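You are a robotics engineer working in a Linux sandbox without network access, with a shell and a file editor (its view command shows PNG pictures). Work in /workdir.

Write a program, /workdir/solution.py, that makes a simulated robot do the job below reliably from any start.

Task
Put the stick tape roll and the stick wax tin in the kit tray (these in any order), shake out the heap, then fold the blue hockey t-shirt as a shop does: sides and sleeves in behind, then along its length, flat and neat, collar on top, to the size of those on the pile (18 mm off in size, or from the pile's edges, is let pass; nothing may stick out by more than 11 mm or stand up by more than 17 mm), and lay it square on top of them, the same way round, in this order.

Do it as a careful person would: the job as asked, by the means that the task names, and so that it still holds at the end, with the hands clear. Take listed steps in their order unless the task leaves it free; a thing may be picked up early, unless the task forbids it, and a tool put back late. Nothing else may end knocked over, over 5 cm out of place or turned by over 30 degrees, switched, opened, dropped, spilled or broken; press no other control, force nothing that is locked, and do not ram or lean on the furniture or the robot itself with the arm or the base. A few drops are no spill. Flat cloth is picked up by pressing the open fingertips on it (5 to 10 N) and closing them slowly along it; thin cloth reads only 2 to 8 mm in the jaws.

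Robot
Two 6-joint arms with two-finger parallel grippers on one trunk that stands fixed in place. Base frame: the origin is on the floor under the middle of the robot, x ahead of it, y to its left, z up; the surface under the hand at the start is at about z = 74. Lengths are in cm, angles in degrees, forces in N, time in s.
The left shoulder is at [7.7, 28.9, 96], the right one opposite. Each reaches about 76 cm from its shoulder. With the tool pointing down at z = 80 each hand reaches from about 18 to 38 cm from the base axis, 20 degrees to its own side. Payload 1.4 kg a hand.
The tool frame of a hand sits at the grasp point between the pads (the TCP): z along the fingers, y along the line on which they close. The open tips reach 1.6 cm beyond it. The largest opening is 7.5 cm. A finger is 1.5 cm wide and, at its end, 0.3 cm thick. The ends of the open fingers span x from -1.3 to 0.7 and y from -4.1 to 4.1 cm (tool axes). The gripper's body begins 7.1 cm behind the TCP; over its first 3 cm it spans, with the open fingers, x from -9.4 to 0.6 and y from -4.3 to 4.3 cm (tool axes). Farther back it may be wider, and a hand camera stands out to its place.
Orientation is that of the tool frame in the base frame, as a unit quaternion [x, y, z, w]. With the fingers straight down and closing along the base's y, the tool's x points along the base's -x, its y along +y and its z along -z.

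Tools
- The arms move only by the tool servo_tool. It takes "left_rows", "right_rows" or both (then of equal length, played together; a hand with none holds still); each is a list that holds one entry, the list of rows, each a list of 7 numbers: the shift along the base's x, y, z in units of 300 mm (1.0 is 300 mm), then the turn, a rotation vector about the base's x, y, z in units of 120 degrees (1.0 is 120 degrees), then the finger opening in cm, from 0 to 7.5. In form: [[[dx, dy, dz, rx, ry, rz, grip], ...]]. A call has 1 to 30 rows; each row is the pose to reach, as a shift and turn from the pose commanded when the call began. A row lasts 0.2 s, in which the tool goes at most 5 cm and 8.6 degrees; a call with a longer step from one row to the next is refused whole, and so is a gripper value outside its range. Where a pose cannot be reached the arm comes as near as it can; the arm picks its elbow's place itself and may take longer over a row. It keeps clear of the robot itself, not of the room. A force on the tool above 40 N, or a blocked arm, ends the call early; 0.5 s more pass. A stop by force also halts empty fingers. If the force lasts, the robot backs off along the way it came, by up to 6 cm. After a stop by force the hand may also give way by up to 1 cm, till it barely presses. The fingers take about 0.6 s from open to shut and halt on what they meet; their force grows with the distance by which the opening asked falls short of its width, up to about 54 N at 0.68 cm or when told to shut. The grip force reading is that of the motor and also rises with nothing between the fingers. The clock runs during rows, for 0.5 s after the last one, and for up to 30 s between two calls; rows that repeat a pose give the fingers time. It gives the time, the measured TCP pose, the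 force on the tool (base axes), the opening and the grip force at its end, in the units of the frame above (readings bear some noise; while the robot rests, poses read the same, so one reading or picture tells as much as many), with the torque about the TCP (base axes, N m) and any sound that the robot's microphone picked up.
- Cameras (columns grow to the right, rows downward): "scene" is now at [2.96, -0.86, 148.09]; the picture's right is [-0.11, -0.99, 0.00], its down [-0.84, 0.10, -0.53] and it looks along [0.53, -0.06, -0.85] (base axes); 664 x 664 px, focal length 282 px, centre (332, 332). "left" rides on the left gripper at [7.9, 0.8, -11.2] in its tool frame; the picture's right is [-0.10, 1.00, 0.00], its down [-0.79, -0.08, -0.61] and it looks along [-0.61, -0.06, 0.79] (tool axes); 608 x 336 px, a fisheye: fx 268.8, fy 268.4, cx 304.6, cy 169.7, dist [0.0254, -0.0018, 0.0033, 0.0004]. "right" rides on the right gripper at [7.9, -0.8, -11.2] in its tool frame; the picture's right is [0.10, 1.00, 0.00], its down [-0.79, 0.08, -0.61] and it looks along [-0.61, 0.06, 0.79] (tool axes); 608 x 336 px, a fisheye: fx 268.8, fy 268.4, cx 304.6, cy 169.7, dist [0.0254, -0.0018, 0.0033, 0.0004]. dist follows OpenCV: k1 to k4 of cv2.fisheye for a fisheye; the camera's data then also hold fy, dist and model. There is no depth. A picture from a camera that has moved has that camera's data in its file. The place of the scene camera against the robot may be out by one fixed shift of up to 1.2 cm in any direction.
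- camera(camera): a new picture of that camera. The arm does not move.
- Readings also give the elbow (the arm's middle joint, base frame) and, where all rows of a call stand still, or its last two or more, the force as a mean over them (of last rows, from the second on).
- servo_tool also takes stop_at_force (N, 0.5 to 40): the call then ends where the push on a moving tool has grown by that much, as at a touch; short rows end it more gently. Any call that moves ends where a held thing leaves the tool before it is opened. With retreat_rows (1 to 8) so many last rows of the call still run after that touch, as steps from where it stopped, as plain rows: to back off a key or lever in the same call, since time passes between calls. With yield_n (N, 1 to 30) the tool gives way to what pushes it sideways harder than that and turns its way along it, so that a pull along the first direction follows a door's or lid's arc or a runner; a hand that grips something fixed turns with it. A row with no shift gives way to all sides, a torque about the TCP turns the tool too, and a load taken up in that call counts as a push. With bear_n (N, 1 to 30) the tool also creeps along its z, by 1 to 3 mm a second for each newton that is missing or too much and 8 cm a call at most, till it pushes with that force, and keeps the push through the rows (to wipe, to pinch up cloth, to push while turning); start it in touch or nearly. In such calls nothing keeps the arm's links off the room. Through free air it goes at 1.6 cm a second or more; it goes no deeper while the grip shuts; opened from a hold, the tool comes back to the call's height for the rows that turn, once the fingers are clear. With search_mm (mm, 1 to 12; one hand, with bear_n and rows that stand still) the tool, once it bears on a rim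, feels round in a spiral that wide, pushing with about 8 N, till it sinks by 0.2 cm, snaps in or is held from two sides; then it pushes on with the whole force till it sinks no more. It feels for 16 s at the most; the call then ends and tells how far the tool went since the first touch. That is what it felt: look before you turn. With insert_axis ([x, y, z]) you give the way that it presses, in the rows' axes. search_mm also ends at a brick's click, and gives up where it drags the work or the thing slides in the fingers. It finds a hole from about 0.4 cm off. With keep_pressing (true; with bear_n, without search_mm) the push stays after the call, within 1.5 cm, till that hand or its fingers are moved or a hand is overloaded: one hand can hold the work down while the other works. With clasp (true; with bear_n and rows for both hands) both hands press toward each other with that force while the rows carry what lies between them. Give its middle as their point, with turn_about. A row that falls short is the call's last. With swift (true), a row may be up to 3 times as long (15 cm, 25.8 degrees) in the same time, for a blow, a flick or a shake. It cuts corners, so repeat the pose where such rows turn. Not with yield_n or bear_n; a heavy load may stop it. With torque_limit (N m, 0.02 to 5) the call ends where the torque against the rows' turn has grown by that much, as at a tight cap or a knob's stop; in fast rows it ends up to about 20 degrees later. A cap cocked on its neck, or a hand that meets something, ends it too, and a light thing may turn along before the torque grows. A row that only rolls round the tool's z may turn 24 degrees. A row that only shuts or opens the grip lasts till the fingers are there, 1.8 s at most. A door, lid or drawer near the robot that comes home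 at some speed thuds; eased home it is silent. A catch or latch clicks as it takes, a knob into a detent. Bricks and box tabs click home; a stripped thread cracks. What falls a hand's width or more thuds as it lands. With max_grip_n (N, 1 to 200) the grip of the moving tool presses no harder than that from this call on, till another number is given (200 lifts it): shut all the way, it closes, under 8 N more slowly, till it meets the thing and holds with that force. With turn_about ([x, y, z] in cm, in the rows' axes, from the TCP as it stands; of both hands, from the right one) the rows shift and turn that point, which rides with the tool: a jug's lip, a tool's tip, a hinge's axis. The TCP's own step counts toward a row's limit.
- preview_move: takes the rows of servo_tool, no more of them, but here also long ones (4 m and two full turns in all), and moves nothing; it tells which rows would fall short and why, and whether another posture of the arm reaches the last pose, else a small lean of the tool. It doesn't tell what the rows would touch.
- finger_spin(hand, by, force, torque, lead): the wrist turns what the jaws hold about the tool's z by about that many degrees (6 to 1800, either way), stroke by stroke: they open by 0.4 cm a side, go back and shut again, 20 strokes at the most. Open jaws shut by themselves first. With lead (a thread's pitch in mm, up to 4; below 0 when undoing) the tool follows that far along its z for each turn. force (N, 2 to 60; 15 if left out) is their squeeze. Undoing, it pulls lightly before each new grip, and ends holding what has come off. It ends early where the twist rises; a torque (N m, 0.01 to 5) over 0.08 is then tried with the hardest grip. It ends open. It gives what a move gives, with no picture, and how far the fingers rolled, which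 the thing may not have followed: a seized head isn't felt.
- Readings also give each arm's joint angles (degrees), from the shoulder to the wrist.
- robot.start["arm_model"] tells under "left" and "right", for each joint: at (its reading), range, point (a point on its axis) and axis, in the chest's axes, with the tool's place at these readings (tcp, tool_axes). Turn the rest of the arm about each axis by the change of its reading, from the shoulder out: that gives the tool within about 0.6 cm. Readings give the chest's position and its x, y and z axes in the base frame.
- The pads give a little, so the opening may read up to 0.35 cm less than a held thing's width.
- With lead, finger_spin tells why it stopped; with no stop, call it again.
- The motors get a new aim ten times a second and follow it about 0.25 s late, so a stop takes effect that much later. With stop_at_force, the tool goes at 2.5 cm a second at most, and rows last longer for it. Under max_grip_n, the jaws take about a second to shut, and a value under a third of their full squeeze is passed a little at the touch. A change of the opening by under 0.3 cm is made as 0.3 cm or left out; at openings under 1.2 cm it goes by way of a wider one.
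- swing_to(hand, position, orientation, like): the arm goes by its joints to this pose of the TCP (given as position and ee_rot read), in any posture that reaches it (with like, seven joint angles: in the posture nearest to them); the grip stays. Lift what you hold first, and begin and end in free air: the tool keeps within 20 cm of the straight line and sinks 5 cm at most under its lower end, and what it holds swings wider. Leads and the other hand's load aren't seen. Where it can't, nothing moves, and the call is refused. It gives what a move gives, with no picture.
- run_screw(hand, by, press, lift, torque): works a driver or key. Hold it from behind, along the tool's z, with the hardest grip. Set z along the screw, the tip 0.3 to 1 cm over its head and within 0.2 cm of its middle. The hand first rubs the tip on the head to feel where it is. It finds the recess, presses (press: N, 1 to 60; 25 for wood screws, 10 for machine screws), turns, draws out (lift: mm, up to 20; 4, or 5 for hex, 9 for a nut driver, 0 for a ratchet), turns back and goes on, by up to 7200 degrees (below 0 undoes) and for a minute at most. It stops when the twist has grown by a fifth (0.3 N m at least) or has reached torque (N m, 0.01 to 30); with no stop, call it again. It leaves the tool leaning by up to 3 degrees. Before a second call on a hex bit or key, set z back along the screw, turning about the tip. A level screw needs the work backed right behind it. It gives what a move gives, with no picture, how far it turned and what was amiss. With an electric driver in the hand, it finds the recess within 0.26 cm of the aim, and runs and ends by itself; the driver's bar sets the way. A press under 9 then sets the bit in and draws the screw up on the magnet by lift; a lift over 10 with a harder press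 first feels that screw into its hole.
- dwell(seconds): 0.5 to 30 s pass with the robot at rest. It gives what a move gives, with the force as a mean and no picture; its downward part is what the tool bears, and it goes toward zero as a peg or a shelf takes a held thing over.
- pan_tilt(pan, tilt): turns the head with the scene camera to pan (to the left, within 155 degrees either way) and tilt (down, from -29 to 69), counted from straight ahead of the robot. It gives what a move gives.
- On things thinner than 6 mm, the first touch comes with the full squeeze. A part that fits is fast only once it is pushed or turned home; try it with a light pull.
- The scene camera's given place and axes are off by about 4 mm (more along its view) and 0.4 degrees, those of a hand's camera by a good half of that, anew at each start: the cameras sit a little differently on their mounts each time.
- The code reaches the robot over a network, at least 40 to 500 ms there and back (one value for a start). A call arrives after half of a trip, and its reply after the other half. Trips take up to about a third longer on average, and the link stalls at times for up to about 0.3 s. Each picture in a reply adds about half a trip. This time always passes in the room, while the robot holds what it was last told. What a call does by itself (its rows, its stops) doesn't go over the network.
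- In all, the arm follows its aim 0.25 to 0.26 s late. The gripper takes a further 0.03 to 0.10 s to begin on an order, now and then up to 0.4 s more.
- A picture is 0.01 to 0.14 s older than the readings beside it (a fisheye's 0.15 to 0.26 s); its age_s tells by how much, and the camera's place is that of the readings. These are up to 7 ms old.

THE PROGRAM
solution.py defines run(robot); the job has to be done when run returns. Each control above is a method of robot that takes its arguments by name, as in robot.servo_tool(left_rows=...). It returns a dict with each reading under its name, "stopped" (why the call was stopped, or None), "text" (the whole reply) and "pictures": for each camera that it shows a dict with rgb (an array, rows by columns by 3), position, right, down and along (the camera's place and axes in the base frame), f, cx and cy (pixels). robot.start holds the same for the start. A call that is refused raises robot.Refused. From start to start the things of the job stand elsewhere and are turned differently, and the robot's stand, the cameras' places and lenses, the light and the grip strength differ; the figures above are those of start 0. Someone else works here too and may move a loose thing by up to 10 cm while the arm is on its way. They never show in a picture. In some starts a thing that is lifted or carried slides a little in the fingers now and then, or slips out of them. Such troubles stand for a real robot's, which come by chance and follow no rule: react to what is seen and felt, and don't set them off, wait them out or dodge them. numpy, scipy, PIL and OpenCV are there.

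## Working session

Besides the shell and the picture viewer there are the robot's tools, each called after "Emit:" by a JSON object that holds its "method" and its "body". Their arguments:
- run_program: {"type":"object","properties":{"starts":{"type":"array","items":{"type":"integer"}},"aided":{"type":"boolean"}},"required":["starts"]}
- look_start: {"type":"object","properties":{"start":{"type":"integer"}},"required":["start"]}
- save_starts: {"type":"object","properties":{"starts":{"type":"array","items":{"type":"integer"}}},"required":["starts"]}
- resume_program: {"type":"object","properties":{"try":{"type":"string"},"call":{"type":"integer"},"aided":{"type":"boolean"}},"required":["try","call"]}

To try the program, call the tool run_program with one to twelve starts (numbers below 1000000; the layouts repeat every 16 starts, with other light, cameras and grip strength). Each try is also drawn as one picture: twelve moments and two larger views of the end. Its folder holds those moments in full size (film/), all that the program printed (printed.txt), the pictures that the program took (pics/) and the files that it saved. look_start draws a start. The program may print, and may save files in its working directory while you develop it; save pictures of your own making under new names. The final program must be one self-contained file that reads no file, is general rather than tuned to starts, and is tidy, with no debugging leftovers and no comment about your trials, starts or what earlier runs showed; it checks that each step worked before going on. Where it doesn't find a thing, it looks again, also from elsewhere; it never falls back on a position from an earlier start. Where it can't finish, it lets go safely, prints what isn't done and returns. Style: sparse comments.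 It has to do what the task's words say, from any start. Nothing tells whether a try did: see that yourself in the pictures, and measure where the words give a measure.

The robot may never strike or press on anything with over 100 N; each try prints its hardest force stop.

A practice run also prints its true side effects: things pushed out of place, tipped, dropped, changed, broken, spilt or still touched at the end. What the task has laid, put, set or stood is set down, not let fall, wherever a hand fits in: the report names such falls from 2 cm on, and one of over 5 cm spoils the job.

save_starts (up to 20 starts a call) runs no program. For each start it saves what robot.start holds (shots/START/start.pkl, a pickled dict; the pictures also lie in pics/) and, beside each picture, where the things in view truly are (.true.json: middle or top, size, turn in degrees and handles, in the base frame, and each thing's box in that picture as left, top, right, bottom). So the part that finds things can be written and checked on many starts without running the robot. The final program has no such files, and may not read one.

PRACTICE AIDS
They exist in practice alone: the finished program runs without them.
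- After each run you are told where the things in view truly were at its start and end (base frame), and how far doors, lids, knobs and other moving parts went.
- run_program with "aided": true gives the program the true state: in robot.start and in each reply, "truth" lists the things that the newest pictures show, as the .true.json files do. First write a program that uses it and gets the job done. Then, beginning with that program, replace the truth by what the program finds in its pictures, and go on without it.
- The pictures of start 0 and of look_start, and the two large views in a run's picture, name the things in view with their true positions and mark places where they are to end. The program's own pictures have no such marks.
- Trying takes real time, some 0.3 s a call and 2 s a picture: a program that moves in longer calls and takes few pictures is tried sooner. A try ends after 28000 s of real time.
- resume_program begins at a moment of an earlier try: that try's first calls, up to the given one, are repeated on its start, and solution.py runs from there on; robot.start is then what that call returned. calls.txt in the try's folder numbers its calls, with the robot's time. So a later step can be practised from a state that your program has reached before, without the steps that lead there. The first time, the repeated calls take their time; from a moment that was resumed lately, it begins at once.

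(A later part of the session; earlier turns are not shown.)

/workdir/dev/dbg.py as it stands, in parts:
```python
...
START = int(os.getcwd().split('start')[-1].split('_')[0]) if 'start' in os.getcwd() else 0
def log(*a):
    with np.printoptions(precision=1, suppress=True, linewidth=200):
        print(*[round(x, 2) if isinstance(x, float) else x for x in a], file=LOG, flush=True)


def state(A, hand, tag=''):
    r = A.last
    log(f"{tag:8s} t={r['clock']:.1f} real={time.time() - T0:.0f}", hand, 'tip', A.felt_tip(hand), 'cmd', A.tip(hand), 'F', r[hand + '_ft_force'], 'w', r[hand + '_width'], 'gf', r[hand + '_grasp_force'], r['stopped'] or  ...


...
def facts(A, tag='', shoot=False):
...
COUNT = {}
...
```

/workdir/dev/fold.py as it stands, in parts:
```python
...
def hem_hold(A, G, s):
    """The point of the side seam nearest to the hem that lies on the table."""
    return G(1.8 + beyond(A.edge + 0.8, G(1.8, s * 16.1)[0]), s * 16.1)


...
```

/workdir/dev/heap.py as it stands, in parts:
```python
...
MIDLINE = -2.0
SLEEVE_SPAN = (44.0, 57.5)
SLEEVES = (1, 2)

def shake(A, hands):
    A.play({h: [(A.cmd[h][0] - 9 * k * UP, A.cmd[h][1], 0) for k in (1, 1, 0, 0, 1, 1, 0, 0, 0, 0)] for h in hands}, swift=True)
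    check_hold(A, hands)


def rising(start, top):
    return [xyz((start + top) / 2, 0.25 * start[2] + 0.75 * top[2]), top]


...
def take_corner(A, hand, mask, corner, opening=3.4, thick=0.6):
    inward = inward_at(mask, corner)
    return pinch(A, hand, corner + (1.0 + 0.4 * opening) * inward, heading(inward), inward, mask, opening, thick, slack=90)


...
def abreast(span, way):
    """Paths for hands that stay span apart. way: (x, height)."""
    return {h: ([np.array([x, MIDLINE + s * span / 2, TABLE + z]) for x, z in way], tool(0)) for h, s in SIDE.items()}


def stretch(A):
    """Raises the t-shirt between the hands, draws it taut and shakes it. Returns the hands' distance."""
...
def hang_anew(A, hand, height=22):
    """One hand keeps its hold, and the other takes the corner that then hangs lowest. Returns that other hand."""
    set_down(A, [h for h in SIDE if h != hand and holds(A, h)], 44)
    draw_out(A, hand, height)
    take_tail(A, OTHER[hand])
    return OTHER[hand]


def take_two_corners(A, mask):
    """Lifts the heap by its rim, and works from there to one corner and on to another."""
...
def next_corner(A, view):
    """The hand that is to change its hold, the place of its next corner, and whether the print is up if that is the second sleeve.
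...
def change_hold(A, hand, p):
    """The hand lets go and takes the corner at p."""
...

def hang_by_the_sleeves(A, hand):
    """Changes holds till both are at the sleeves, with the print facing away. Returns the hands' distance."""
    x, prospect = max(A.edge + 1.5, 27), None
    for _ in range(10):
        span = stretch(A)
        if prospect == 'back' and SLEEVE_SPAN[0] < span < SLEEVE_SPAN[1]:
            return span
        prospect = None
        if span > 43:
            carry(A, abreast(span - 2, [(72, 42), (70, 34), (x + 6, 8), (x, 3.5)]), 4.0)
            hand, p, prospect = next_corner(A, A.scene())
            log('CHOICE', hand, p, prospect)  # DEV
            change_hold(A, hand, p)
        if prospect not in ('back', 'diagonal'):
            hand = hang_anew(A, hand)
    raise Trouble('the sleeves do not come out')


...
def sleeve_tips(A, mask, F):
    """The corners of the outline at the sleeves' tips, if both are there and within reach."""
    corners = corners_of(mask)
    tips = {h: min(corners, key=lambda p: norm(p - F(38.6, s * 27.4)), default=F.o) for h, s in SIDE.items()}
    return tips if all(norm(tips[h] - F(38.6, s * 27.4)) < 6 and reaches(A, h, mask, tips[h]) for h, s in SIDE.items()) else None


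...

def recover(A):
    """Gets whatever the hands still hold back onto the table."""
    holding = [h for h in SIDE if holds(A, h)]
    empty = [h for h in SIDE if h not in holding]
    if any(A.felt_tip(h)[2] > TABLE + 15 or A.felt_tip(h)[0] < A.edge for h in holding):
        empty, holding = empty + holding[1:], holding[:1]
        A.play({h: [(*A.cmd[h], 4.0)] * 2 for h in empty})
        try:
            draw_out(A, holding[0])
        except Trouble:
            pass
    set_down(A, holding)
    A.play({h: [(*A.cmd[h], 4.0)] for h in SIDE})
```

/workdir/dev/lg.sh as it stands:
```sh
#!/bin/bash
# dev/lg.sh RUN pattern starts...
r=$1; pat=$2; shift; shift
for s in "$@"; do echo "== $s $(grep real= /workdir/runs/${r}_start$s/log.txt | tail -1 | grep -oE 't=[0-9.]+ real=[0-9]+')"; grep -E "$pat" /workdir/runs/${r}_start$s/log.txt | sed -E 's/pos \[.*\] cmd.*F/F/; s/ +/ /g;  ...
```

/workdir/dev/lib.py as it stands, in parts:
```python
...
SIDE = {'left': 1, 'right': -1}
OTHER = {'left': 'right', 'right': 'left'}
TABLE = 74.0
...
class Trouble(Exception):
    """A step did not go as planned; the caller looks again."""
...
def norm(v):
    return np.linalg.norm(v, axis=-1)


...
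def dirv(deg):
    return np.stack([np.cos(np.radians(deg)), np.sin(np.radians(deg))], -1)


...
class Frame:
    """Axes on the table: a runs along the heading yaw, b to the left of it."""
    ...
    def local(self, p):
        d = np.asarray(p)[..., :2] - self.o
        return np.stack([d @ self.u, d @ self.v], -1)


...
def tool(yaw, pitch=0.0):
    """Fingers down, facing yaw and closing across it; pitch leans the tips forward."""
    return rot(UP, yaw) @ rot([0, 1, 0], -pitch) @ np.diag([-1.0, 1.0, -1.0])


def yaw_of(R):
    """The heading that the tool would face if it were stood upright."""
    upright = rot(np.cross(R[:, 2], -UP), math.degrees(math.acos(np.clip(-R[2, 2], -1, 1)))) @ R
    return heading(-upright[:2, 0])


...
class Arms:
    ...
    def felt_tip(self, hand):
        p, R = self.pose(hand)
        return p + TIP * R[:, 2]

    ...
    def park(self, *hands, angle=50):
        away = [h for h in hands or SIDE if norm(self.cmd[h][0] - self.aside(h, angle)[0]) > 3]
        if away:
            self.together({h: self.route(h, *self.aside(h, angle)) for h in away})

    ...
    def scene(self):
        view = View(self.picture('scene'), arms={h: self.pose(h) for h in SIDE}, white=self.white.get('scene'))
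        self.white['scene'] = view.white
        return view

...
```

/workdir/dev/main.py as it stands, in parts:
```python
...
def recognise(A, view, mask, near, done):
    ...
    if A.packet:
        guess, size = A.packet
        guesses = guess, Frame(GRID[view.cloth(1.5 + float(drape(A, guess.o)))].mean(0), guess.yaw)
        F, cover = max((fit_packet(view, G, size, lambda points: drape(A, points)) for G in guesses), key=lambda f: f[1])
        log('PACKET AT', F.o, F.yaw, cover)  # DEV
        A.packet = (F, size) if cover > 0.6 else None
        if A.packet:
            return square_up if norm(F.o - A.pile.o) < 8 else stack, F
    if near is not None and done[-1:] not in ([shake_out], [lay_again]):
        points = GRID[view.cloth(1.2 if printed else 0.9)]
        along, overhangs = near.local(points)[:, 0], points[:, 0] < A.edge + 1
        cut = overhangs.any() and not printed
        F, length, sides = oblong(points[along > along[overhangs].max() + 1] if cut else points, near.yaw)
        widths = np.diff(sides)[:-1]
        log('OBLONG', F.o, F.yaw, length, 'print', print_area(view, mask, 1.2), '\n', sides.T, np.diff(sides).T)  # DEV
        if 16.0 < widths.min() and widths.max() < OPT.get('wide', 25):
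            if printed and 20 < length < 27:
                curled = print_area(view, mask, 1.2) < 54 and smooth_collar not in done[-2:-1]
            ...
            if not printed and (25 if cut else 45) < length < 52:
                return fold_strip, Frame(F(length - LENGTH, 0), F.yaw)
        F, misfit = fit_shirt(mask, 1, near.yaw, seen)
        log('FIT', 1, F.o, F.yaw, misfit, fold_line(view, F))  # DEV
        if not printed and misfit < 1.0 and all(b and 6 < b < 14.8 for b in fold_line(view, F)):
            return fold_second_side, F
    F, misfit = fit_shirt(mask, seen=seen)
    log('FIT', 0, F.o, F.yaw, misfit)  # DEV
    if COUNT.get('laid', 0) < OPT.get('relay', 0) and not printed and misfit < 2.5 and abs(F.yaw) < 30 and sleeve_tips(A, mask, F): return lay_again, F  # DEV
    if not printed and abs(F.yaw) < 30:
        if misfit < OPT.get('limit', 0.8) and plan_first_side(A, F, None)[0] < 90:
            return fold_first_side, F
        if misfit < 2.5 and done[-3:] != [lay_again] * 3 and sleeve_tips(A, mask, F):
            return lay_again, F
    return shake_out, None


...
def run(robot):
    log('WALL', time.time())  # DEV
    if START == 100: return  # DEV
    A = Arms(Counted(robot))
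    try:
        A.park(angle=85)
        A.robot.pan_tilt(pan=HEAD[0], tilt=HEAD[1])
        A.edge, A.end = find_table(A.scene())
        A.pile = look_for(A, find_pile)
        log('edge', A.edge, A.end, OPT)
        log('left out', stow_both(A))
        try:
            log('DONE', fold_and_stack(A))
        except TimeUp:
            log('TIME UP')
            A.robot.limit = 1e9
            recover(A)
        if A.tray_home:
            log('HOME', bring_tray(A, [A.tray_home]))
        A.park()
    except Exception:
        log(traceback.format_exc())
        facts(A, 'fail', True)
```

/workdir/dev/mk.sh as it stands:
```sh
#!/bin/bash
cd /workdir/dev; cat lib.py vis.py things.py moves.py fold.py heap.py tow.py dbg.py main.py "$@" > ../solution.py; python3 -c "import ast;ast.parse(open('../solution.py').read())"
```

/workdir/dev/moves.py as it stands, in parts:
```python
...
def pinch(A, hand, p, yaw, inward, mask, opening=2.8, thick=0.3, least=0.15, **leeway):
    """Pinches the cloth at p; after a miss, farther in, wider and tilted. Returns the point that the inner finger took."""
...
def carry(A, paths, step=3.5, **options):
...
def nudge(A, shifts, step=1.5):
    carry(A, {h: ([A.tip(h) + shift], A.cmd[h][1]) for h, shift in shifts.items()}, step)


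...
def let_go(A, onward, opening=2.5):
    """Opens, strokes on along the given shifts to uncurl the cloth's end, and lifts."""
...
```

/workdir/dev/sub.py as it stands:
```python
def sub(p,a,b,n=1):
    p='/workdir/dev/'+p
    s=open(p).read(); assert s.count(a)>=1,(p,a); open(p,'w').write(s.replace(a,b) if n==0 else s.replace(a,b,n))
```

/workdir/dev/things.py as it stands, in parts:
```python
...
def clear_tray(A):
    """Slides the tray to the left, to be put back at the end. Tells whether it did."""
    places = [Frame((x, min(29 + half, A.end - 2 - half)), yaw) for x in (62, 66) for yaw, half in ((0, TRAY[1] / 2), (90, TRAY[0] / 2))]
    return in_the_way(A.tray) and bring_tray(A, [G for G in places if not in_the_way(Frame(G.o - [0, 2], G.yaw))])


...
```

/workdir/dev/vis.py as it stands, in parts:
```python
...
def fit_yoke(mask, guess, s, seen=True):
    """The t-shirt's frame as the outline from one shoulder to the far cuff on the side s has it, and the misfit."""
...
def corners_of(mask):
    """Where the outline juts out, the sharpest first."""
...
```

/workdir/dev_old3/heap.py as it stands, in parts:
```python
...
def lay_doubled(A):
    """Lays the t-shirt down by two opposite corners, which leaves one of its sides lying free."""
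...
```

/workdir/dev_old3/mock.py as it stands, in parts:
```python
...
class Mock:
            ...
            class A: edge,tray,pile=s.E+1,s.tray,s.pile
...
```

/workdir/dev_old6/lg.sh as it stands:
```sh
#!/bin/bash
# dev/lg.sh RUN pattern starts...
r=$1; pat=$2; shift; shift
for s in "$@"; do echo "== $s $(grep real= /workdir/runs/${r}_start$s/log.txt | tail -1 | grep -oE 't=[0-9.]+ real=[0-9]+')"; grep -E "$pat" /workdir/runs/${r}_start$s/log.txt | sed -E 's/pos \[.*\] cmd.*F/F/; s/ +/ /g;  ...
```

View /workdir/v/a.png

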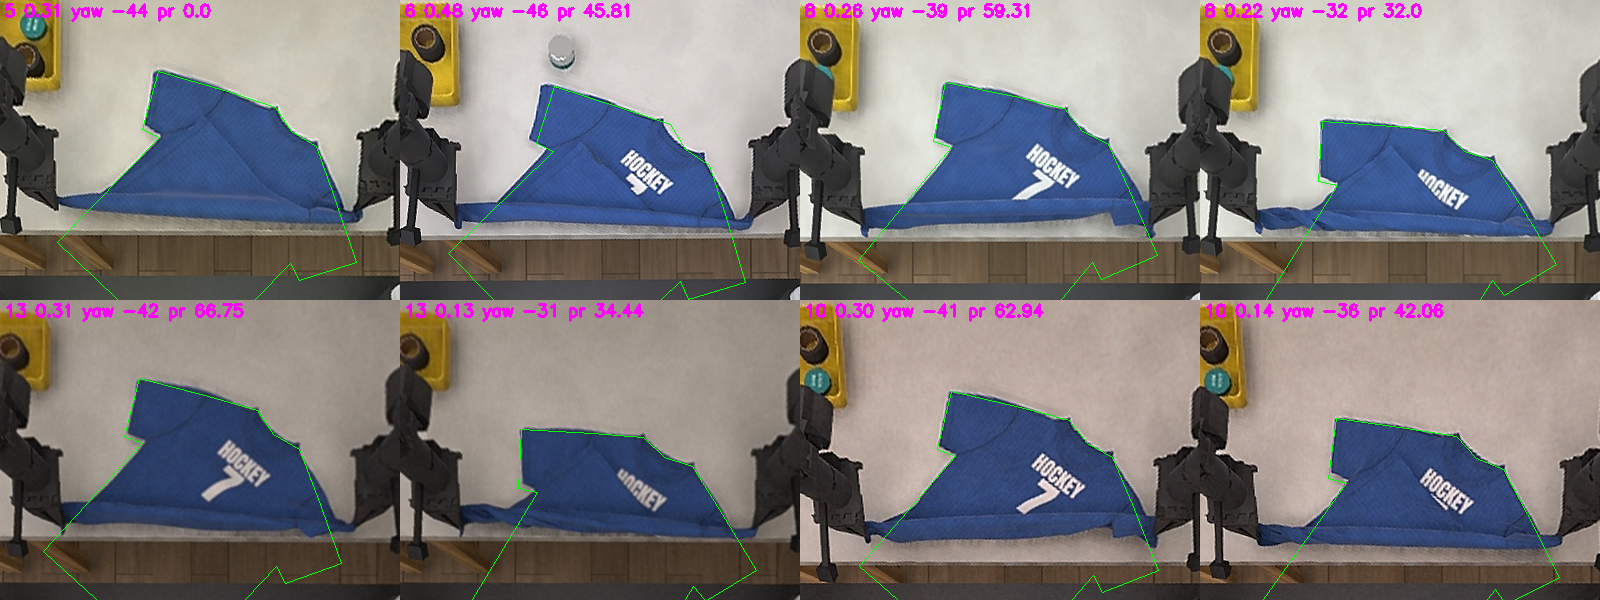

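```bash
cd /workdir/dev; cp -r /workdir/dev /workdir/dev_old7; python3 - <<'E'
import re
s=open('heap.py').read()
i=s.index('def hang_by_the_sleeves'); j=s.index('def recover')
new='''def lay_doubled(A, hand):
    """Changes holds till the t-shirt lies doubled with the back of its yoke up. Returns the yoke's frame."""
    x = max(A.edge + 3, 30)
    for _ in range(10):
        span, prospect = stretch(A), None
        if span > 43:
            carry(A, abreast(span - 2, [(72, 42), (70, 34), (x + 6, 8), (x, 3.5)]), 4.0)
            hand, p, prospect = next_corner(A, A.scene())
            log('CHOICE', hand, p, prospect)  # DEV
            if prospect == 'back':
                return free_yoke(A, OTHER[hand], p)
            change_hold(A, hand, p)
        if prospect != 'diagonal':
            hand = hang_anew(A, hand)
    raise Trouble('the shoulders do not come out')


def free_yoke(A, hand, far_tip):
    """The hand draws its sleeve off the shoulder, and both let go."""
    s = SIDE[hand]
    nudge(A, {hand: np.array([-7.0, s * 1.0, 1.0]), OTHER[hand]: np.array([-2.0, s * 1.0, 0])}, 2.5)
    let_go(A, {h: (0, 0) for h in SIDE}, 4.0)
    A.park()
    return Frame(Frame(far_tip, s * 40)(-38.6, s * 27.4), s * 40)


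def shoulder(F, s, b=None):
    b = b or OPT['b']
    return F(48.1 - 0.5 * (b - 5.7), s * b)


def way():  # DEV
    return OPT['ways'][COUNT.get('laid', 0) % len(OPT['ways'])]  # DEV


def spread(A, view, mask, F):
    """Shakes the t-shirt by its shoulders, hangs it over the table's edge, and draws it up onto its print."""
    held = {}
    for h in sorted(SIDE, key=lambda h: shoulder(F, SIDE[h])[0]):
        inward = -dirv(F.yaw + SIDE[h] * 27)
        pinch(A, h, shoulder(F, SIDE[h]), F.yaw, inward, mask, 3.0, 0.4)
        held[h] = F.local(A.felt_tip(h)[:2] - A.offset[h])
        log('HELD', h, held[h], yaw_of(A.cmd[h][1]) - F.yaw)  # DEV
    span = norm(held['left'] - held['right']) - 1.5
    G, x = Frame((max(A.edge - 2, 22.5), MIDLINE), 0), max(A.edge - 5, 21)
    end = G.o[0] + np.mean([p[0] for p in held.values()])

    def along(way, twist):
        return {h: ([np.array([x, MIDLINE + s * (span / 2 - d), TABLE + z]) for x, z, d in way], tool(s * twist)) for h, s in SIDE.items()}

    for k in range(len(OPT['ways'])):  # DEV
        height, inward, back, twist = way()
        carry(A, {h: (rising(A.tip(h), p), R) for h, ((p,), R) in along([(44, 50, 0)], twist).items()}, 4.5)
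        shake(A, SIDE)
        facts(A, 'hung', True); log('WAY', way(), 'span', span)  # DEV
        carry(A, along([(x + 2, 48, 0), (x, 42, 0), (x, height + 16, 0), (A.edge + 6, height + 1, 0)], twist), 4.5)
        carry(A, along([(end - back, height, 0)], twist), 3.0)
        facts(A, 'high', True)  # DEV
        carry(A, along([(end, 2.2, inward)], twist), 2.0)
        facts(A, 'laid', True); state(A, 'left', 'laid'); state(A, 'right', 'laid'); COUNT['laid'] = COUNT.get('laid', 0) + 1  # DEV
    let_go(A, {h: (1.5, 0) for h in SIDE})
    return G


def diagonal_from_flat(A, view, mask, F):  # DEV
    if clear_tray(A): return None  # DEV
    hand = OPT['tip']; s = SIDE[hand]  # DEV
    tip = min(corners_of(mask), key=lambda p: norm(p - F(38.6, s * 27.4)))  # DEV
    take_corner(A, hand, mask, tip, 3.0, 0.4)  # DEV
    pinch(A, OTHER[hand], hem_hold(A, F, -s), F.yaw - s * 25, 0.2 * F.u + 0.8 * s * F.v, mask, slack=50)  # DEV
    return lay_doubled(A, hand)  # DEV


def shake_out(A, view, mask, _):
    if clear_tray(A):
        return None
    return lay_doubled(A, take_two_corners(A, mask))


'''
open('heap.py','w').write(s[:i]+new+s[j:])
from sub import sub
sub('heap.py',"SLEEVE_SPAN = (44.0, 57.5)\n","")
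sub('main.py',"""    if near is not None and done[-1:] not in ([shake_out], [lay_again]):
""","""    if near is not None and done[-1:] in ([shake_out], [diagonal_from_flat]):
        F, misfit = fit_yoke(mask, near, -np.sign(near.yaw), seen)
        log('YOKE', F.o, F.yaw, misfit, printed)  # DEV
        return (spread, F) if misfit < 0.9 and not printed else (shake_out, None)
    if near is not None and done[-1:] != [spread]:
""")
sub('main.py',"""and abs(F.yaw) < 30 and sleeve_tips(A, mask, F): return lay_again, F  # DEV""","""and abs(F.yaw) < 30: return diagonal_from_flat, F  # DEV""")
sub('main.py',"""        if misfit < 2.5 and done[-3:] != [lay_again] * 3 and sleeve_tips(A, mask, F):
            return lay_again, F
""","")
sub('main.py',"""        if A.tray_home:
""","""        A.robot.limit = 1e9
        if A.tray_home and not OPT.get('nohome'):
""")
E
cat > o1.py <<'E'


_V = [(2.5, 0, 1, 0), (14, 0, 6, 0), (14, 5, 5, 0), (14, 0, 6, 40), (2.5, 0, 1, 40), (7, 0, 0, 0)]
_S = {7: (11, 'right', (0, 1, 3)), 9: (14, 'left', (1, 4, 0)), 11: (17, 'right', (0, 2, 5)), 23: (20, 'left', (5, 0, 4)),
      25: (11, 'right', (2, 4, 5)), 27: (14, 'left', (0, 2, 5)), 39: (17, 'right', (1, 4, 3)), 41: (20, 'left', (1, 0, 2)),
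      43: (11, 'left', (1, 5, 0)), 55: (14, 'right', (3, 5, 2)), 57: (17, 'left', (5, 3, 0)), 59: (14, 'right', (4, 0, 1))}
_b, _tip, _w = _S.get(START, _S[7])
OPT = dict(real=2000, low=2.5, ways=[_V[k] for k in _w], b=_b, tip=_tip, relay=9, lays=3, nohome=True, shakes=0)
E
./mk.sh o1.py; cat mock.py | head -140; cat things.py | grep -n "def " 
```

```text
"""Rough stand-in: one-layer PBD cloth without self contact, drawn into synthetic pictures."""
exec(open('/workdir/dev/all.py').read().replace("__name__='lib'","_main=__name__; __name__='lib'"))
import pickle, runpy, shutil
from matplotlib_free import inside_poly
class Refused(Exception): pass
H=2.0
def mesh():
    rim=through([*SHIRT,SHIRT[0]],0.1); idx={}; P=[]; tris=[]; quads=[]
    def pt(i,j):
        if (i,j) not in idx:
            p=np.array([i*H,j*H*1.014])
            if not inside_poly(p,SHIRT): p=rim[norm(rim-p).argmin()]
            idx[i,j]=len(P); P.append(p)
        return idx[i,j]
    for i in range(26):
        for j in range(-15,15):
            if inside_poly(np.array([(i+.5)*H,(j+.5)*H*1.014]),SHIRT):
                q=[pt(i,j),pt(i+1,j),pt(i+1,j+1),pt(i,j+1)]; quads.append(q); tris+=[q[:3],[q[0],q[2],q[3]]]
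    E={}
    for q in quads:
        for k in range(4): E[tuple(sorted((q[k],q[(k+1)%4])))]=(1,0.6)
        E[tuple(sorted((q[0],q[2])))]=(0.6,0.1); E[tuple(sorted((q[1],q[3])))]=(0.6,0.1)
    for (i,j),k in idx.items():
        for o in ((i+2,j),(i,j+2)):
            if o in idx and ((i+o[0])//2,(j+o[1])//2) in idx: E[k,idx[o]]=(0.5,0.002)
    P=np.array(P); cols=[]
    for (a,b),k in E.items():
        for used,l in cols:
            if a not in used and b not in used: break
        else: used,l=set(),[]; cols.append((used,l))
        used|={a,b}; l.append((a,b,norm(P[a]-P[b]),*k))
    return P,np.array(tris),[(c[:,0].astype(int),c[:,1].astype(int),c[:,2],c[:,3]/2,c[:,4]/2) for c in (np.array(l) for _,l in cols)]
UV,TRI,COLS=mesh()
tc=UV[TRI].mean(1); PRINT=((abs(tc[:,0]-37.5)<1.6)&(abs(tc[:,1])<6))|((abs(tc[:,0]-32)<4)&(abs(tc[:,1])<1.5))
MARK=[norm(UV-p).argmin() for p in ((0,-18.25),(0,18.25),(38.6,27.4),(38.6,-27.4),(48.4,0))]
class Mock:
    Refused=Refused
    def __init__(s,i):
        s.rng=np.random.default_rng(i); s.start=pickle.load(open(f'/workdir/shots/{i%16}/start.pkl','rb')); s.t=0; s.n=0
        s.st={h:[np.array(s.start[h+'_position']),Rot.from_quat(s.start[h+'_ee_rot']).as_matrix(),7.5] for h in SIDE}
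        s.cam=parked(i); V=View(s.cam,arms=PARK); s.E=find_table(V)[0]-1; s.pile=find_pile(V); s.tray=find_tray(V,(GRID[...,0]>s.E)&(GRID[...,1]<44)); s.wall=None
        m=V.cloth(0.4); F,r=fit_shirt(m); s.hold={}; s.force={h:0 for h in SIDE}
        s.shift=np.r_[s.rng.normal(0,0.6,2),0]
        s.X=F(*UV.T,0.2); s.V=0*s.X; s.order=np.zeros(len(UV)); s.awake=0
        if r>1:
            c=GRID[m].mean(0); X=np.c_[UV-[25,0],0*UV[:,0]]@Rot.random(random_state=i).as_matrix().T
            s.X=X*0.0+xyz(c,TABLE+30)+X; k=s.rng.integers(len(UV)); s.hold['x']=([k],np.zeros((1,3)))
            for z in [*[135]*8,*np.linspace(135,76,25)]: s.awake=2; s.step({'x':xyz(c+s.rng.normal(0,1.2,2),z)})
            del s.hold['x']; s.awake=4
            for _ in range(4): s.step({})
    def step(s,tips):
        if s.hold: s.awake=3
        if s.awake<=0: return
        s.awake-=1; N=50; dt=0.2/N; X,V=s.X,s.V
        goals=[(np.array(ix),X[ix].copy(),tips[h]+off) for h,(ix,off) in s.hold.items()]
        w=np.ones(len(X))
        for ix,_,_ in goals: w[ix]=0
        W=[(w[a]/np.maximum(w[a]+w[b],1)*2,w[b]/np.maximum(w[a]+w[b],1)*2) for a,b,*_ in COLS]
        for k in range(N):
            V[:,2]-=500*dt; X0=X; X=X+V*dt
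            for ix,a,b in goals: X[ix]=a+(b-a)*(k+1)/N
            for (a,b,L,ks,kc),(wa,wb) in zip(COLS,W):
                d=X[b]-X[a]; n=np.sqrt((d*d).sum(1))+1e-9; e=1-L/n; e*=np.where(e>0,ks,kc)
                X[a]+=d*(e*wa)[:,None]; X[b]-=d*(e*wb)[:,None]
            l=np.abs(s.pile.local(X)); g=TABLE+0.2+PILE_TOP*np.clip(np.minimum(PILE[0]/2+1-l[:,0],PILE[1]/2+1-l[:,1])/1.0,0,1)
            pen=np.where((X[:,0]>s.E)&(X0[:,2]>TABLE-0.5),g-X[:,2],0).clip(0)*w
            X[:,2]+=pen; d=X[:,:2]-X0[:,:2]; X[:,:2]-=d*np.minimum(1,0.45*np.minimum(pen,0.05)/(norm(d)+1e-9))[:,None]
            side=(X[:,0]>s.E)&(X0[:,2]<=TABLE-0.5)&(X[:,2]<TABLE)&(X[:,2]>TABLE-4); X[side,0]=s.E
            X[:,2]=X[:,2].clip(0); V=(X-X0)/dt*0.97; V[:,2]=np.where(pen>0.05,0,V[:,2])
        s.X,s.V=X,V; up=X[:,2]>g+1.2; s.order[up]=s.t+X[up,2]*0.01
    def rep(s,stopped=None):
        X=s.X.round(1); r={'stopped':stopped,'clock':s.t,'pictures':{},'text':'','truth':[dict(name='blue',own_corners=X[MARK[:4]].tolist(),neck=X[MARK[4]].tolist(),top_z=X[:,2].max())]}
        for h,(p,R,g) in s.st.items():
            r[h+'_position']=p.round(2).tolist(); r[h+'_ee_rot']=Rot.from_matrix(R).as_quat().tolist(); r[h+'_width']=g if g>0 else 0.35*(h in s.hold or (h=='left' and s.wall is not None)); r[h+'_ft_force']=[0,0,s.force[h]]; r[h+'_grasp_force']=50 if g==0 else 0
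        return r
    def servo_tool(s,**k):
        hs=[h for h in SIDE if h+'_rows' in k]; n=len(k[hs[0]+'_rows'][0]); assert 1<=n<=30; m=3 if k.get('swift') else 1
        base={h:list(s.st[h]) for h in hs}
        for h in hs:
            s.force[h]=k.get('bear_n',0)
            if k.get('bear_n',0)>1:
                p,R,_=base[h]; tip=p+TIP*R[:,2]; z=TABLE+0.3+PILE_TOP*(distance_to_box(s.pile,PILE,tip)<=0); s.st[h][0]=base[h][0]=p+(-UP*(tip[2]-z) if 'insert_axis' in k else R[:,2]*(tip[2]-z)/-R[2,2])
        for j in range(n):
            for h in hs:
                r=k[h+'_rows'][0][j]; p0,R0,_=base[h]; pp,RR,g=s.st[h]
                p=p0+np.array(r[:3])*30; R=Rot.from_rotvec(np.radians(np.array(r[3:6])*120)).as_matrix()@R0
                assert norm(p-pp)<=5*m and np.degrees(norm(turn_between(RR,R)))<=8.6*m
                q=ik(h,p,R)[0]; dq=np.abs(q-ik(h,pp,RR)[0]).max()
                if margin(h,p,R)<-1 or dq>35*m: print(f'  t={s.t:.0f} {h} row {j}/{n} margin {margin(h,p,R):.1f} p',p,'q',q.round(),'dq',round(dq))
                cam=p+R@CAMERA
                if cam[0]>s.E and cam[2]<TABLE+2.5+3.3*(distance_to_box(s.tray,TRAY,cam)<2)+4*(distance_to_box(s.pile,PILE,cam)<2): print(f'  t={s.t:.0f} {h} camera low',cam)
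                s.st[h]=[p,R,r[6]]; tip=pp+TIP*RR[:,2]
                if h=='left' and r[6]>0: s.wall=None
                if h=='left' and s.wall is not None: W=Frame(p+TIP*R[:,2],yaw_of(R)); s.tray=Frame(W(*s.wall[0]),W.yaw+s.wall[1])
                if h=='left' and r[6]==0 and g>0 and abs(distance_to_box(s.tray,TRAY,tip))<1.8 and tip[2]<TABLE+3: W=Frame(tip,yaw_of(RR)); s.wall=(W.local(s.tray.o),s.tray.yaw-W.yaw)
                elif r[6]==0 and g>0:
                    d=(s.X-tip)@RR; ix=np.where((abs(d[:,0])<1.3)&(abs(d[:,1])<2.0)&(abs(s.X[:,2]-tip[2])<3))[0]
                    if len(ix): s.hold[h]=(ix,(s.X[ix]-tip)*[0.9,0.9,0])
                elif r[6]>0 and 'bear_n' in k and norm((p-pp)[:2])>0.2 and h not in s.hold:
                    ix=np.arange(len(s.X)) if len(hs)==1 else np.where(norm((s.X-tip)[:,:2])<6)[0]; s.hold[h]=(ix,s.X[ix]-tip)
                if r[6]>0 and h in s.hold and 'bear_n' in k: s.hold[h]=(s.hold[h][0],s.hold[h][1]@rot(UP,wrap(yaw_of(R)-yaw_of(RR))).T)
                elif r[6]>0 and 'bear_n' not in k: s.hold.pop(h,None)
            gap=gap_between(*[s.st[h] for h in SIDE])
            if gap<1: print(f'  t={s.t:.0f} arms gap {gap:.1f}',*[s.st[h][0] for h in SIDE])
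            s.t+=0.2; s.step({h:p+TIP*R[:,2] for h,(p,R,g) in s.st.items()})
            if 'stop_at_force' in k and len(s.hold)==2:
                a,b=(s.hold[h][0] for h in SIDE)
                if norm(s.X[a].mean(0)-s.X[b].mean(0))>1.04*norm(UV[a][:,None]-UV[b]).min()+1: return s.rep('force')
        for _ in range(3): s.t+=0.2; s.step({h:p+TIP*R[:,2] for h,(p,R,g) in s.st.items()})
        return s.rep()
    def dwell(s,seconds): s.t+=seconds; return s.rep()
    def pan_tilt(s,**k): return s.rep()
    def camera(s,camera):
        if camera=='scene': pic=dict(s.cam); true=dict(pic,position=pic['position']+s.shift)
        else:
            p,R,g=s.st[camera]; pic=dict(s.start['pictures'][camera]); p0,R0=hand_pose(pic,camera)
            pic.update({k:R@R0.T@pic[k] for k in ('right','down','along')},position=p+R@R0.T@(pic['position']-p0)); true=pic
        V=View.__new__(View); V.pic=true; img=np.full(pic['rgb'].shape,(70,55,45),np.uint8)
        def poly(P,c,step=None):
            P=through([*P,P[0]],step) if step else P
            cv2.fillPoly(img,[np.round(V.pixel(P)*8).astype(np.int32)],c,cv2.LINE_8,3)
        poly(np.array([(s.E,70,74),(110,70,74),(110,-120,74),(s.E,-120,74.)]),(200,200,196),2)
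        for F,size,hs,c in ((s.tray,TRAY,(0,3.5),(220,190,30)),(s.pile,PILE,(0,2),(110,110,115)),(s.pile,PILE,(2.5,3.8),(160,35,35))): img[V.covered(box_corners(F,size,hs))]=c
        for a,size in ((4,(3,12)),(-2,(9,3))): img[V.covered(box_corners(Frame(s.pile(a,0),s.pile.yaw),size,(4.1,4.1)))]=230
        T=s.X[TRI]; nrm=np.cross(T[:,1]-T[:,0],T[:,2]-T[:,0]); front=(nrm*(true['position']-T[:,0])).sum(1)<0; o=s.order[TRI].mean(1)
        rank=o.argsort().argsort()/len(o); px=np.round(V.pixel(T)*8).astype(np.int32)
        for i in np.argsort(o+1e3*np.maximum(T[:,:,2].mean(1)-80,0)):
            if T[i,0,2]>TABLE-0.5 or T[i,0,0]<s.E: cv2.fillConvexPoly(img,px[i],(225,225,225) if front[i] and PRINT[i] else tuple(int(c*(0.85+0.25*front[i]+0.1*rank[i])) for c in (60,100,170)),cv2.LINE_8,3)
        img[V.behind_arms({h:s.st[h][:2] for h in SIDE}) if camera=='scene' else grown(V.behind_fingers(*s.st[camera])&(V.covered(np.array([p+R@v for v in ((-15,-9,2),(-15,9,2),(2,-9,2),(2,9,2),(-9,-9,-9),(-9,9,-9))]))),-3)]=60
        pic['rgb']=img; s.n+=1; f=f'pics/{s.n:03d}_{camera}'
        Image.fromarray(img).save(f+'.png'); json.dump({k:(v.tolist() if isinstance(v,np.ndarray) else v) for k,v in pic.items() if k!='rgb'},open(f+'.json','w'))
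        r=s.rep(); r['pictures']={camera:pic}; return r
if _main=='__main__':
    for i in map(int,sys.argv[1:]):
        d=f'/workdir/runs/mock_start{i}'; shutil.rmtree(d,True); os.makedirs(d+'/pics'); os.chdir(d)
        g=runpy.run_path('/workdir/solution.py'); G=g['run'].__globals__; m=Mock(i)
        def things(A): A.tray=find_tray(A.scene(),G['on_table'](A)); return []
        G['OPT']['hint']=getattr(m,'G',None); G['stow_both']=things; t=time.time(); g['run'](m); print('start',i,'time',round(m.t),'real',round(time.time()-t))
9:def on_table(A, spare=0.0):
13:def overhang(A):
17:def look_for(A, find):
32:def choose_slot(tray, hand, taken):
43:def holding_point(p, R, z):
47:def plan_carry(hand, p, target, obstacles):
64:def come_down(A, hand, name, p, find, grasp, R, opening):
83:def take_round(A, hand, name, p, take):
92:def put_round(A, hand, name, slot, take, put):
123:def clutter(A, view):
127:def tray_grips(T):
134:def slide_tray(A, goals):
139:    def grasp(p, R):
157:    def find(view):
178:def bring_tray(A, goals):
194:def in_the_way(tray):
198:def clear_tray(A):
204:def stow(A, name, p, taken):
230:def stow_both(A):
```

```bash
cd /workdir; (timeout 500 python3 dev/mock.py 7 > /tmp/m7.txt 2>&1 &  timeout 500 python3 dev/mock.py 9 > /tmp/m9.txt 2>&1; wait); tail -n 25 /tmp/m7.txt /tmp/m9.txt | cut -c1-170; W=170 dev/lg.sh mock 'MARK|TROUBLE|TAUT|ACROSS|CHOICE|WAY|PTS laid|YOKE|HELD|Error|File|!' 7 9; sed -n 1,32p dev/things.py; sed -n 120,247p dev/things.py
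```

```text
==> /tmp/m7.txt <==
start 7 time 117 real 16

==> /tmp/m9.txt <==
start 9 time 115 real 16
== 7 t=111.0 real=16
MARK diagonal_from_flat 7
MARK diagonal_from_flat 23
 ! force []
TAUT 54.8 True 0.35 0.35
ACROSS misfit 0.82 print 0.0 held [ 0. 14.3 37.1 -25.3] [([30.0, 27.0], -2.8), ([65.0, 7.0], 16.4), ([30.0, -33.0], -3.0), ([50.0, 0.0], -7.5)] hands [30. 24.4] [ 30.1 -2
CHOICE left [64.7 7.3] back
YOKE [14.7 14.1] -48.0 0.21 False
MARK spread 46
HELD right [ 45.4 -11. ] -0.0
HELD left [44.8 10.9] -0.0
WAY (2.5, 0, 1, 0) span 20.41
 PTS laid t=83 hR(34.9,-6.8,74.2) hL(31.9,9.1,74.2) sL(59.6,2.2,74.2) sR(56.0,-17.4,74.2) nk(66.5,-2.3,74.2) top 76.4
WAY (14, 0, 6, 0) span 20.41
 PTS laid t=97 hR(34.4,-6.5,74.2) hL(35.7,5.5,74.2) sL(59.9,12.9,74.2) sR(55.1,-15.7,74.2) nk(67.3,-2.1,74.2) top 76.8
WAY (14, 0, 6, 40) span 20.41
 PTS laid t=111 hR(32.0,-9.5,74.2) hL(38.6,11.2,74.2) sL(60.0,13.0,74.2) sR(54.7,-15.3,74.2) nk(67.3,-2.1,74.2) top 76.3
MARK shake_out 85
== 9 t=109.4 real=16
MARK diagonal_from_flat 7
MARK diagonal_from_flat 23
 ! force []
TAUT 54.81 True 0.35 0.35
ACROSS misfit 0.75 print 0.0 held [ 36.3 24.4 0. -12.7] [([49.0, -6.0], -6.6), ([31.0, 28.0], -3.0), ([65.0, -12.0], 17.1), ([31.0, -32.0], -2.6)] hands [30.9 24.3] [ 30.
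CHOICE right [ 64.8 -12. ] back
YOKE [ 15.4 -19.4] 49.5 0.2 False
MARK spread 46
HELD left [44. 13.8] 0.0
HELD right [ 43.3 -13.9] 0.0
WAY (14, 0, 6, 0) span 26.18
 PTS laid t=82 hR(27.7,-21.3,74.2) hL(32.5,13.6,74.2) sL(60.5,9.0,74.2) sR(63.3,-15.5,74.2) nk(66.0,-2.0,74.2) top 76.5
WAY (2.5, 0, 1, 40) span 26.18
 PTS laid t=96 hR(31.0,-14.6,74.2) hL(38.0,12.0,74.2) sL(53.6,9.2,74.2) sR(54.3,-13.4,74.2) nk(63.0,-1.8,74.2) top 77.2
WAY (2.5, 0, 1, 0) span 26.18
 PTS laid t=109 hR(30.4,-16.1,74.2) hL(39.1,12.5,74.2) sL(53.7,9.2,74.2) sR(59.6,-10.5,74.2) nk(63.0,-1.8,74.2) top 77.1
MARK shake_out 85


# ---------------------------------------------------------------- tape roll and wax tin

GRASP_Z = TABLE + 2.3
HEAD = (-18, 55)


def on_table(A, spare=0.0):
    return (GRID[..., 0] > A.edge - spare) & (GRID[..., 1] < A.end + spare - 1)


def overhang(A):
    return np.abs(GRID[..., 0] - A.edge + 3) < 3


def look_for(A, find):
    """find(view) in the usual view, then with the arms farther off, then with the head turned."""
    A.park(angle=85 if A.packet else 50)
    found = find(A.scene())
    if found is None:
        A.park(angle=85)
        for pan, tilt in (HEAD, (15, 50), (-45, 50), (0, 69), (-15, 35)):
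            A.robot.pan_tilt(pan=pan, tilt=tilt)
            found = find(A.scene())
            if found is not None:
                break
        A.robot.pan_tilt(pan=HEAD[0], tilt=HEAD[1])
    return found


def choose_slot(tray, hand, taken):
    A.move(hand, over, leaned(hand, over, put), n=4)


def clutter(A, view):
    return (view.plan('blue') | view.plan('teal', ROUND_TOP) | view.plan('dark', ROUND_TOP - 1)) & on_table(A)


def tray_grips(T):
    """Places on the tray's walls, each with the heading of its wall."""
    for turn in (0, 90, 180, 270):
        W, (length, width) = Frame(T.o, T.yaw + turn), TRAY[::-1] if turn % 180 else TRAY
        yield from (Frame(W(3.5 - length / 2, s * (width / 2 - 0.3)), W.yaw) for s in (1, -1))


def slide_tray(A, goals):
    """Takes the tray by a wall and slides it to the handiest of the goals."""
    T, hand, options = A.tray, 'left', []
    room = outside_by(clutter(A, A.scene()) & (distance_to_box(T, TRAY, GRID) > 0.5))

    def grasp(p, R):
        return xyz(p, TABLE + 1.7) - TIP * R[:, 2]

    for G in (Frame(goal.o, T.yaw + wrap(goal.yaw + k - T.yaw)) for goal in goals for k in (0, 180)):
        swept = [box_corners(Frame(T.o + (G.o - T.o) * t, T.yaw + (G.yaw - T.yaw) * t), TRAY, [0]) for t in np.linspace(0.1, 1, 10)]
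        bump = beyond(2.0, sample(room, to_cell(np.concatenate(swept)), 9).min())
        for ends in zip(tray_grips(T), tray_grips(G)):
            off = [abs(wrap(W.yaw - radial(hand, W.o))) for W in ends]
            for pitch in range(0, 50, 3) if max(off) < 80 else ():
                poses = [(grasp(W.o + A.offset[hand], tool(W.yaw, pitch)), tool(W.yaw, pitch)) for W in ends]
                if all(margin(hand, p + d, R) >= 2.5 for p, R in poses for d in ((1, 0, 0), 5.5 * UP)):
                    options.append((pitch + 0.2 * sum(off) + 0.1 * abs(G.yaw - T.yaw) + 15 * bump, pitch, G, *ends))
                    break
    if not options:
        raise Trouble('the tray is out of reach')
    _, pitch, G, start, end = min(options, key=lambda o: o[0])
    log('TRAY', T.o, T.yaw, 'to', G.o, G.yaw, 'grip', start.o, start.yaw, end.o, end.yaw, 'pitch', pitch, 'cost', _)  # DEV

    def find(view):
        seen = find_tray(view, on_table(A, 2), T)
        return seen and Frame(seen.o, T.yaw + wrap(seen.yaw - T.yaw, 180))(*T.local(start.o))

    R = tool(start.yaw, pitch)
    come_down(A, hand, 'tray', start.o, find, lambda p: grasp(p, R), R, 4.0)
    A.tray_home = A.tray_home or T
    A.move(hand, grip=0, n=2)
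    state(A, hand, 'wall')  # DEV
    if 0.03 < A.width(hand) < 1.5:
        at, rows = A.cmd[hand][0], []
        for t in through([[0], [1]], 2 / max(norm(G.o - T.o), 4))[:, 0]:
            W, axes = Frame(T.o + (G.o - T.o) * t, T.yaw + (G.yaw - T.yaw) * t), rot(UP, (G.yaw - T.yaw) * t) @ R
            rows.append((at + grasp(W(*T.local(start.o)), axes) - grasp(start.o, R), axes, 0))
        A.play({hand: rows})
        state(A, hand, 'slid')  # DEV
    A.move(hand, grip=3.0)
    over = A.cmd[hand][0] + 7 * UP
    A.move(hand, over, leaned(hand, over, A.cmd[hand][1]), n=3)


def bring_tray(A, goals):
    """Tells whether the tray is seen at one of the goals in the end."""
    for attempt in range(5):
        A.tray = look_for(A, lambda view: find_tray(view, on_table(A)))
        log('tray at', A.tray and (A.tray.o, A.tray.yaw), [t for t in getattr(A, 'truth', None) or [] if 'tray' in t['name']])  # DEV
        if A.tray and any(norm(A.tray.o - G.o) < 2.8 and abs(wrap(A.tray.yaw - G.yaw, 180)) < 15 for G in goals):
            return True
        try:
            if A.tray and attempt < 4:
                slide_tray(A, goals)
        except Trouble as trouble:
            print('Trying again:', trouble)
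            log('TROUBLE', trouble)  # DEV
    return False


def in_the_way(tray):
    return tray is not None and box_corners(tray, TRAY, [0])[:, 1].min() < 24


def clear_tray(A):
    """Slides the tray to the left, to be put back at the end. Tells whether it did."""
    places = [Frame((x, min(29 + half, A.end - 2 - half)), yaw) for x in (62, 66) for yaw, half in ((0, TRAY[1] / 2), (90, TRAY[0] / 2))]
    return in_the_way(A.tray) and bring_tray(A, [G for G in places if not in_the_way(Frame(G.o - [0, 2], G.yaw))])


def stow(A, name, p, taken):
    view = A.scene()
    obstacles = (clutter(A, view) | view.plan('yellow', TABLE + 2)) & (norm(GRID - p) > ROUND[name][1] / 2 + 1.2)
    options = []
    for hand in SIDE:
        slot = choose_slot(A.tray, hand, taken)
        plan = plan_carry(hand, p, A.tray(*slot), obstacles)
        options += [(*plan, hand, slot)] if plan else []
    if (not options or stretch_to('left', A.tray.o) > 59.5) and clear_tray(A):
        return
    if not options:
        raise Trouble(f'no arm reaches both the {name} and the tray')
    _, take, put, hand, slot = min(options, key=lambda o: o[0])
    log(name, hand, p, slot, 'take', take[:, 2], 'put', put[:, 2])  # DEV
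    try:
        take_round(A, hand, name, p, take)
        put_round(A, hand, name, slot, take, put)
    except Trouble:
        if A.grip[hand] == 0:
            if A.width(hand) > 2:
                A.travel({hand: (holding_point(p + A.offset[hand], take, GRASP_Z + 1.5), take, 0)}, clear=GRASP_Z + 5.5)
                A.move(hand, xyz(A.cmd[hand][0], GRASP_Z), n=3, stop_at_force=10)
            A.move(hand, grip=7.5, max_grip_n=200)
        raise


def stow_both(A):
    """Returns the names of the things that are not seen in the tray."""
    for attempt in range(10):
        A.tray = look_for(A, lambda view: find_tray(view, on_table(A)))
        places = {name: look_for(A, lambda view: find_round(view, name, on_table(A, -0.5))) for name in ROUND}
        places = {name: p for name, p in places.items() if p is not None and A.tray}
        inside = {name: p for name, p in places.items() if distance_to_box(A.tray, np.subtract(TRAY, ROUND[name][1]), p) < 0.5}
        left = [name for name in places if name not in inside]
        log('things', A.tray and A.tray.o, places)  # DEV
        if len(inside) == len(ROUND) or attempt == 9 or (attempt > 1 and not left):
            return [name for name in ROUND if name not in inside]
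        try:
            if left:
                name = left[attempt % len(left)]
                stow(A, name, places[name], next(iter(inside.values()), None))
        except Trouble as trouble:
            print('Trying again:', trouble)
            log('TROUBLE', trouble)  # DEV
```

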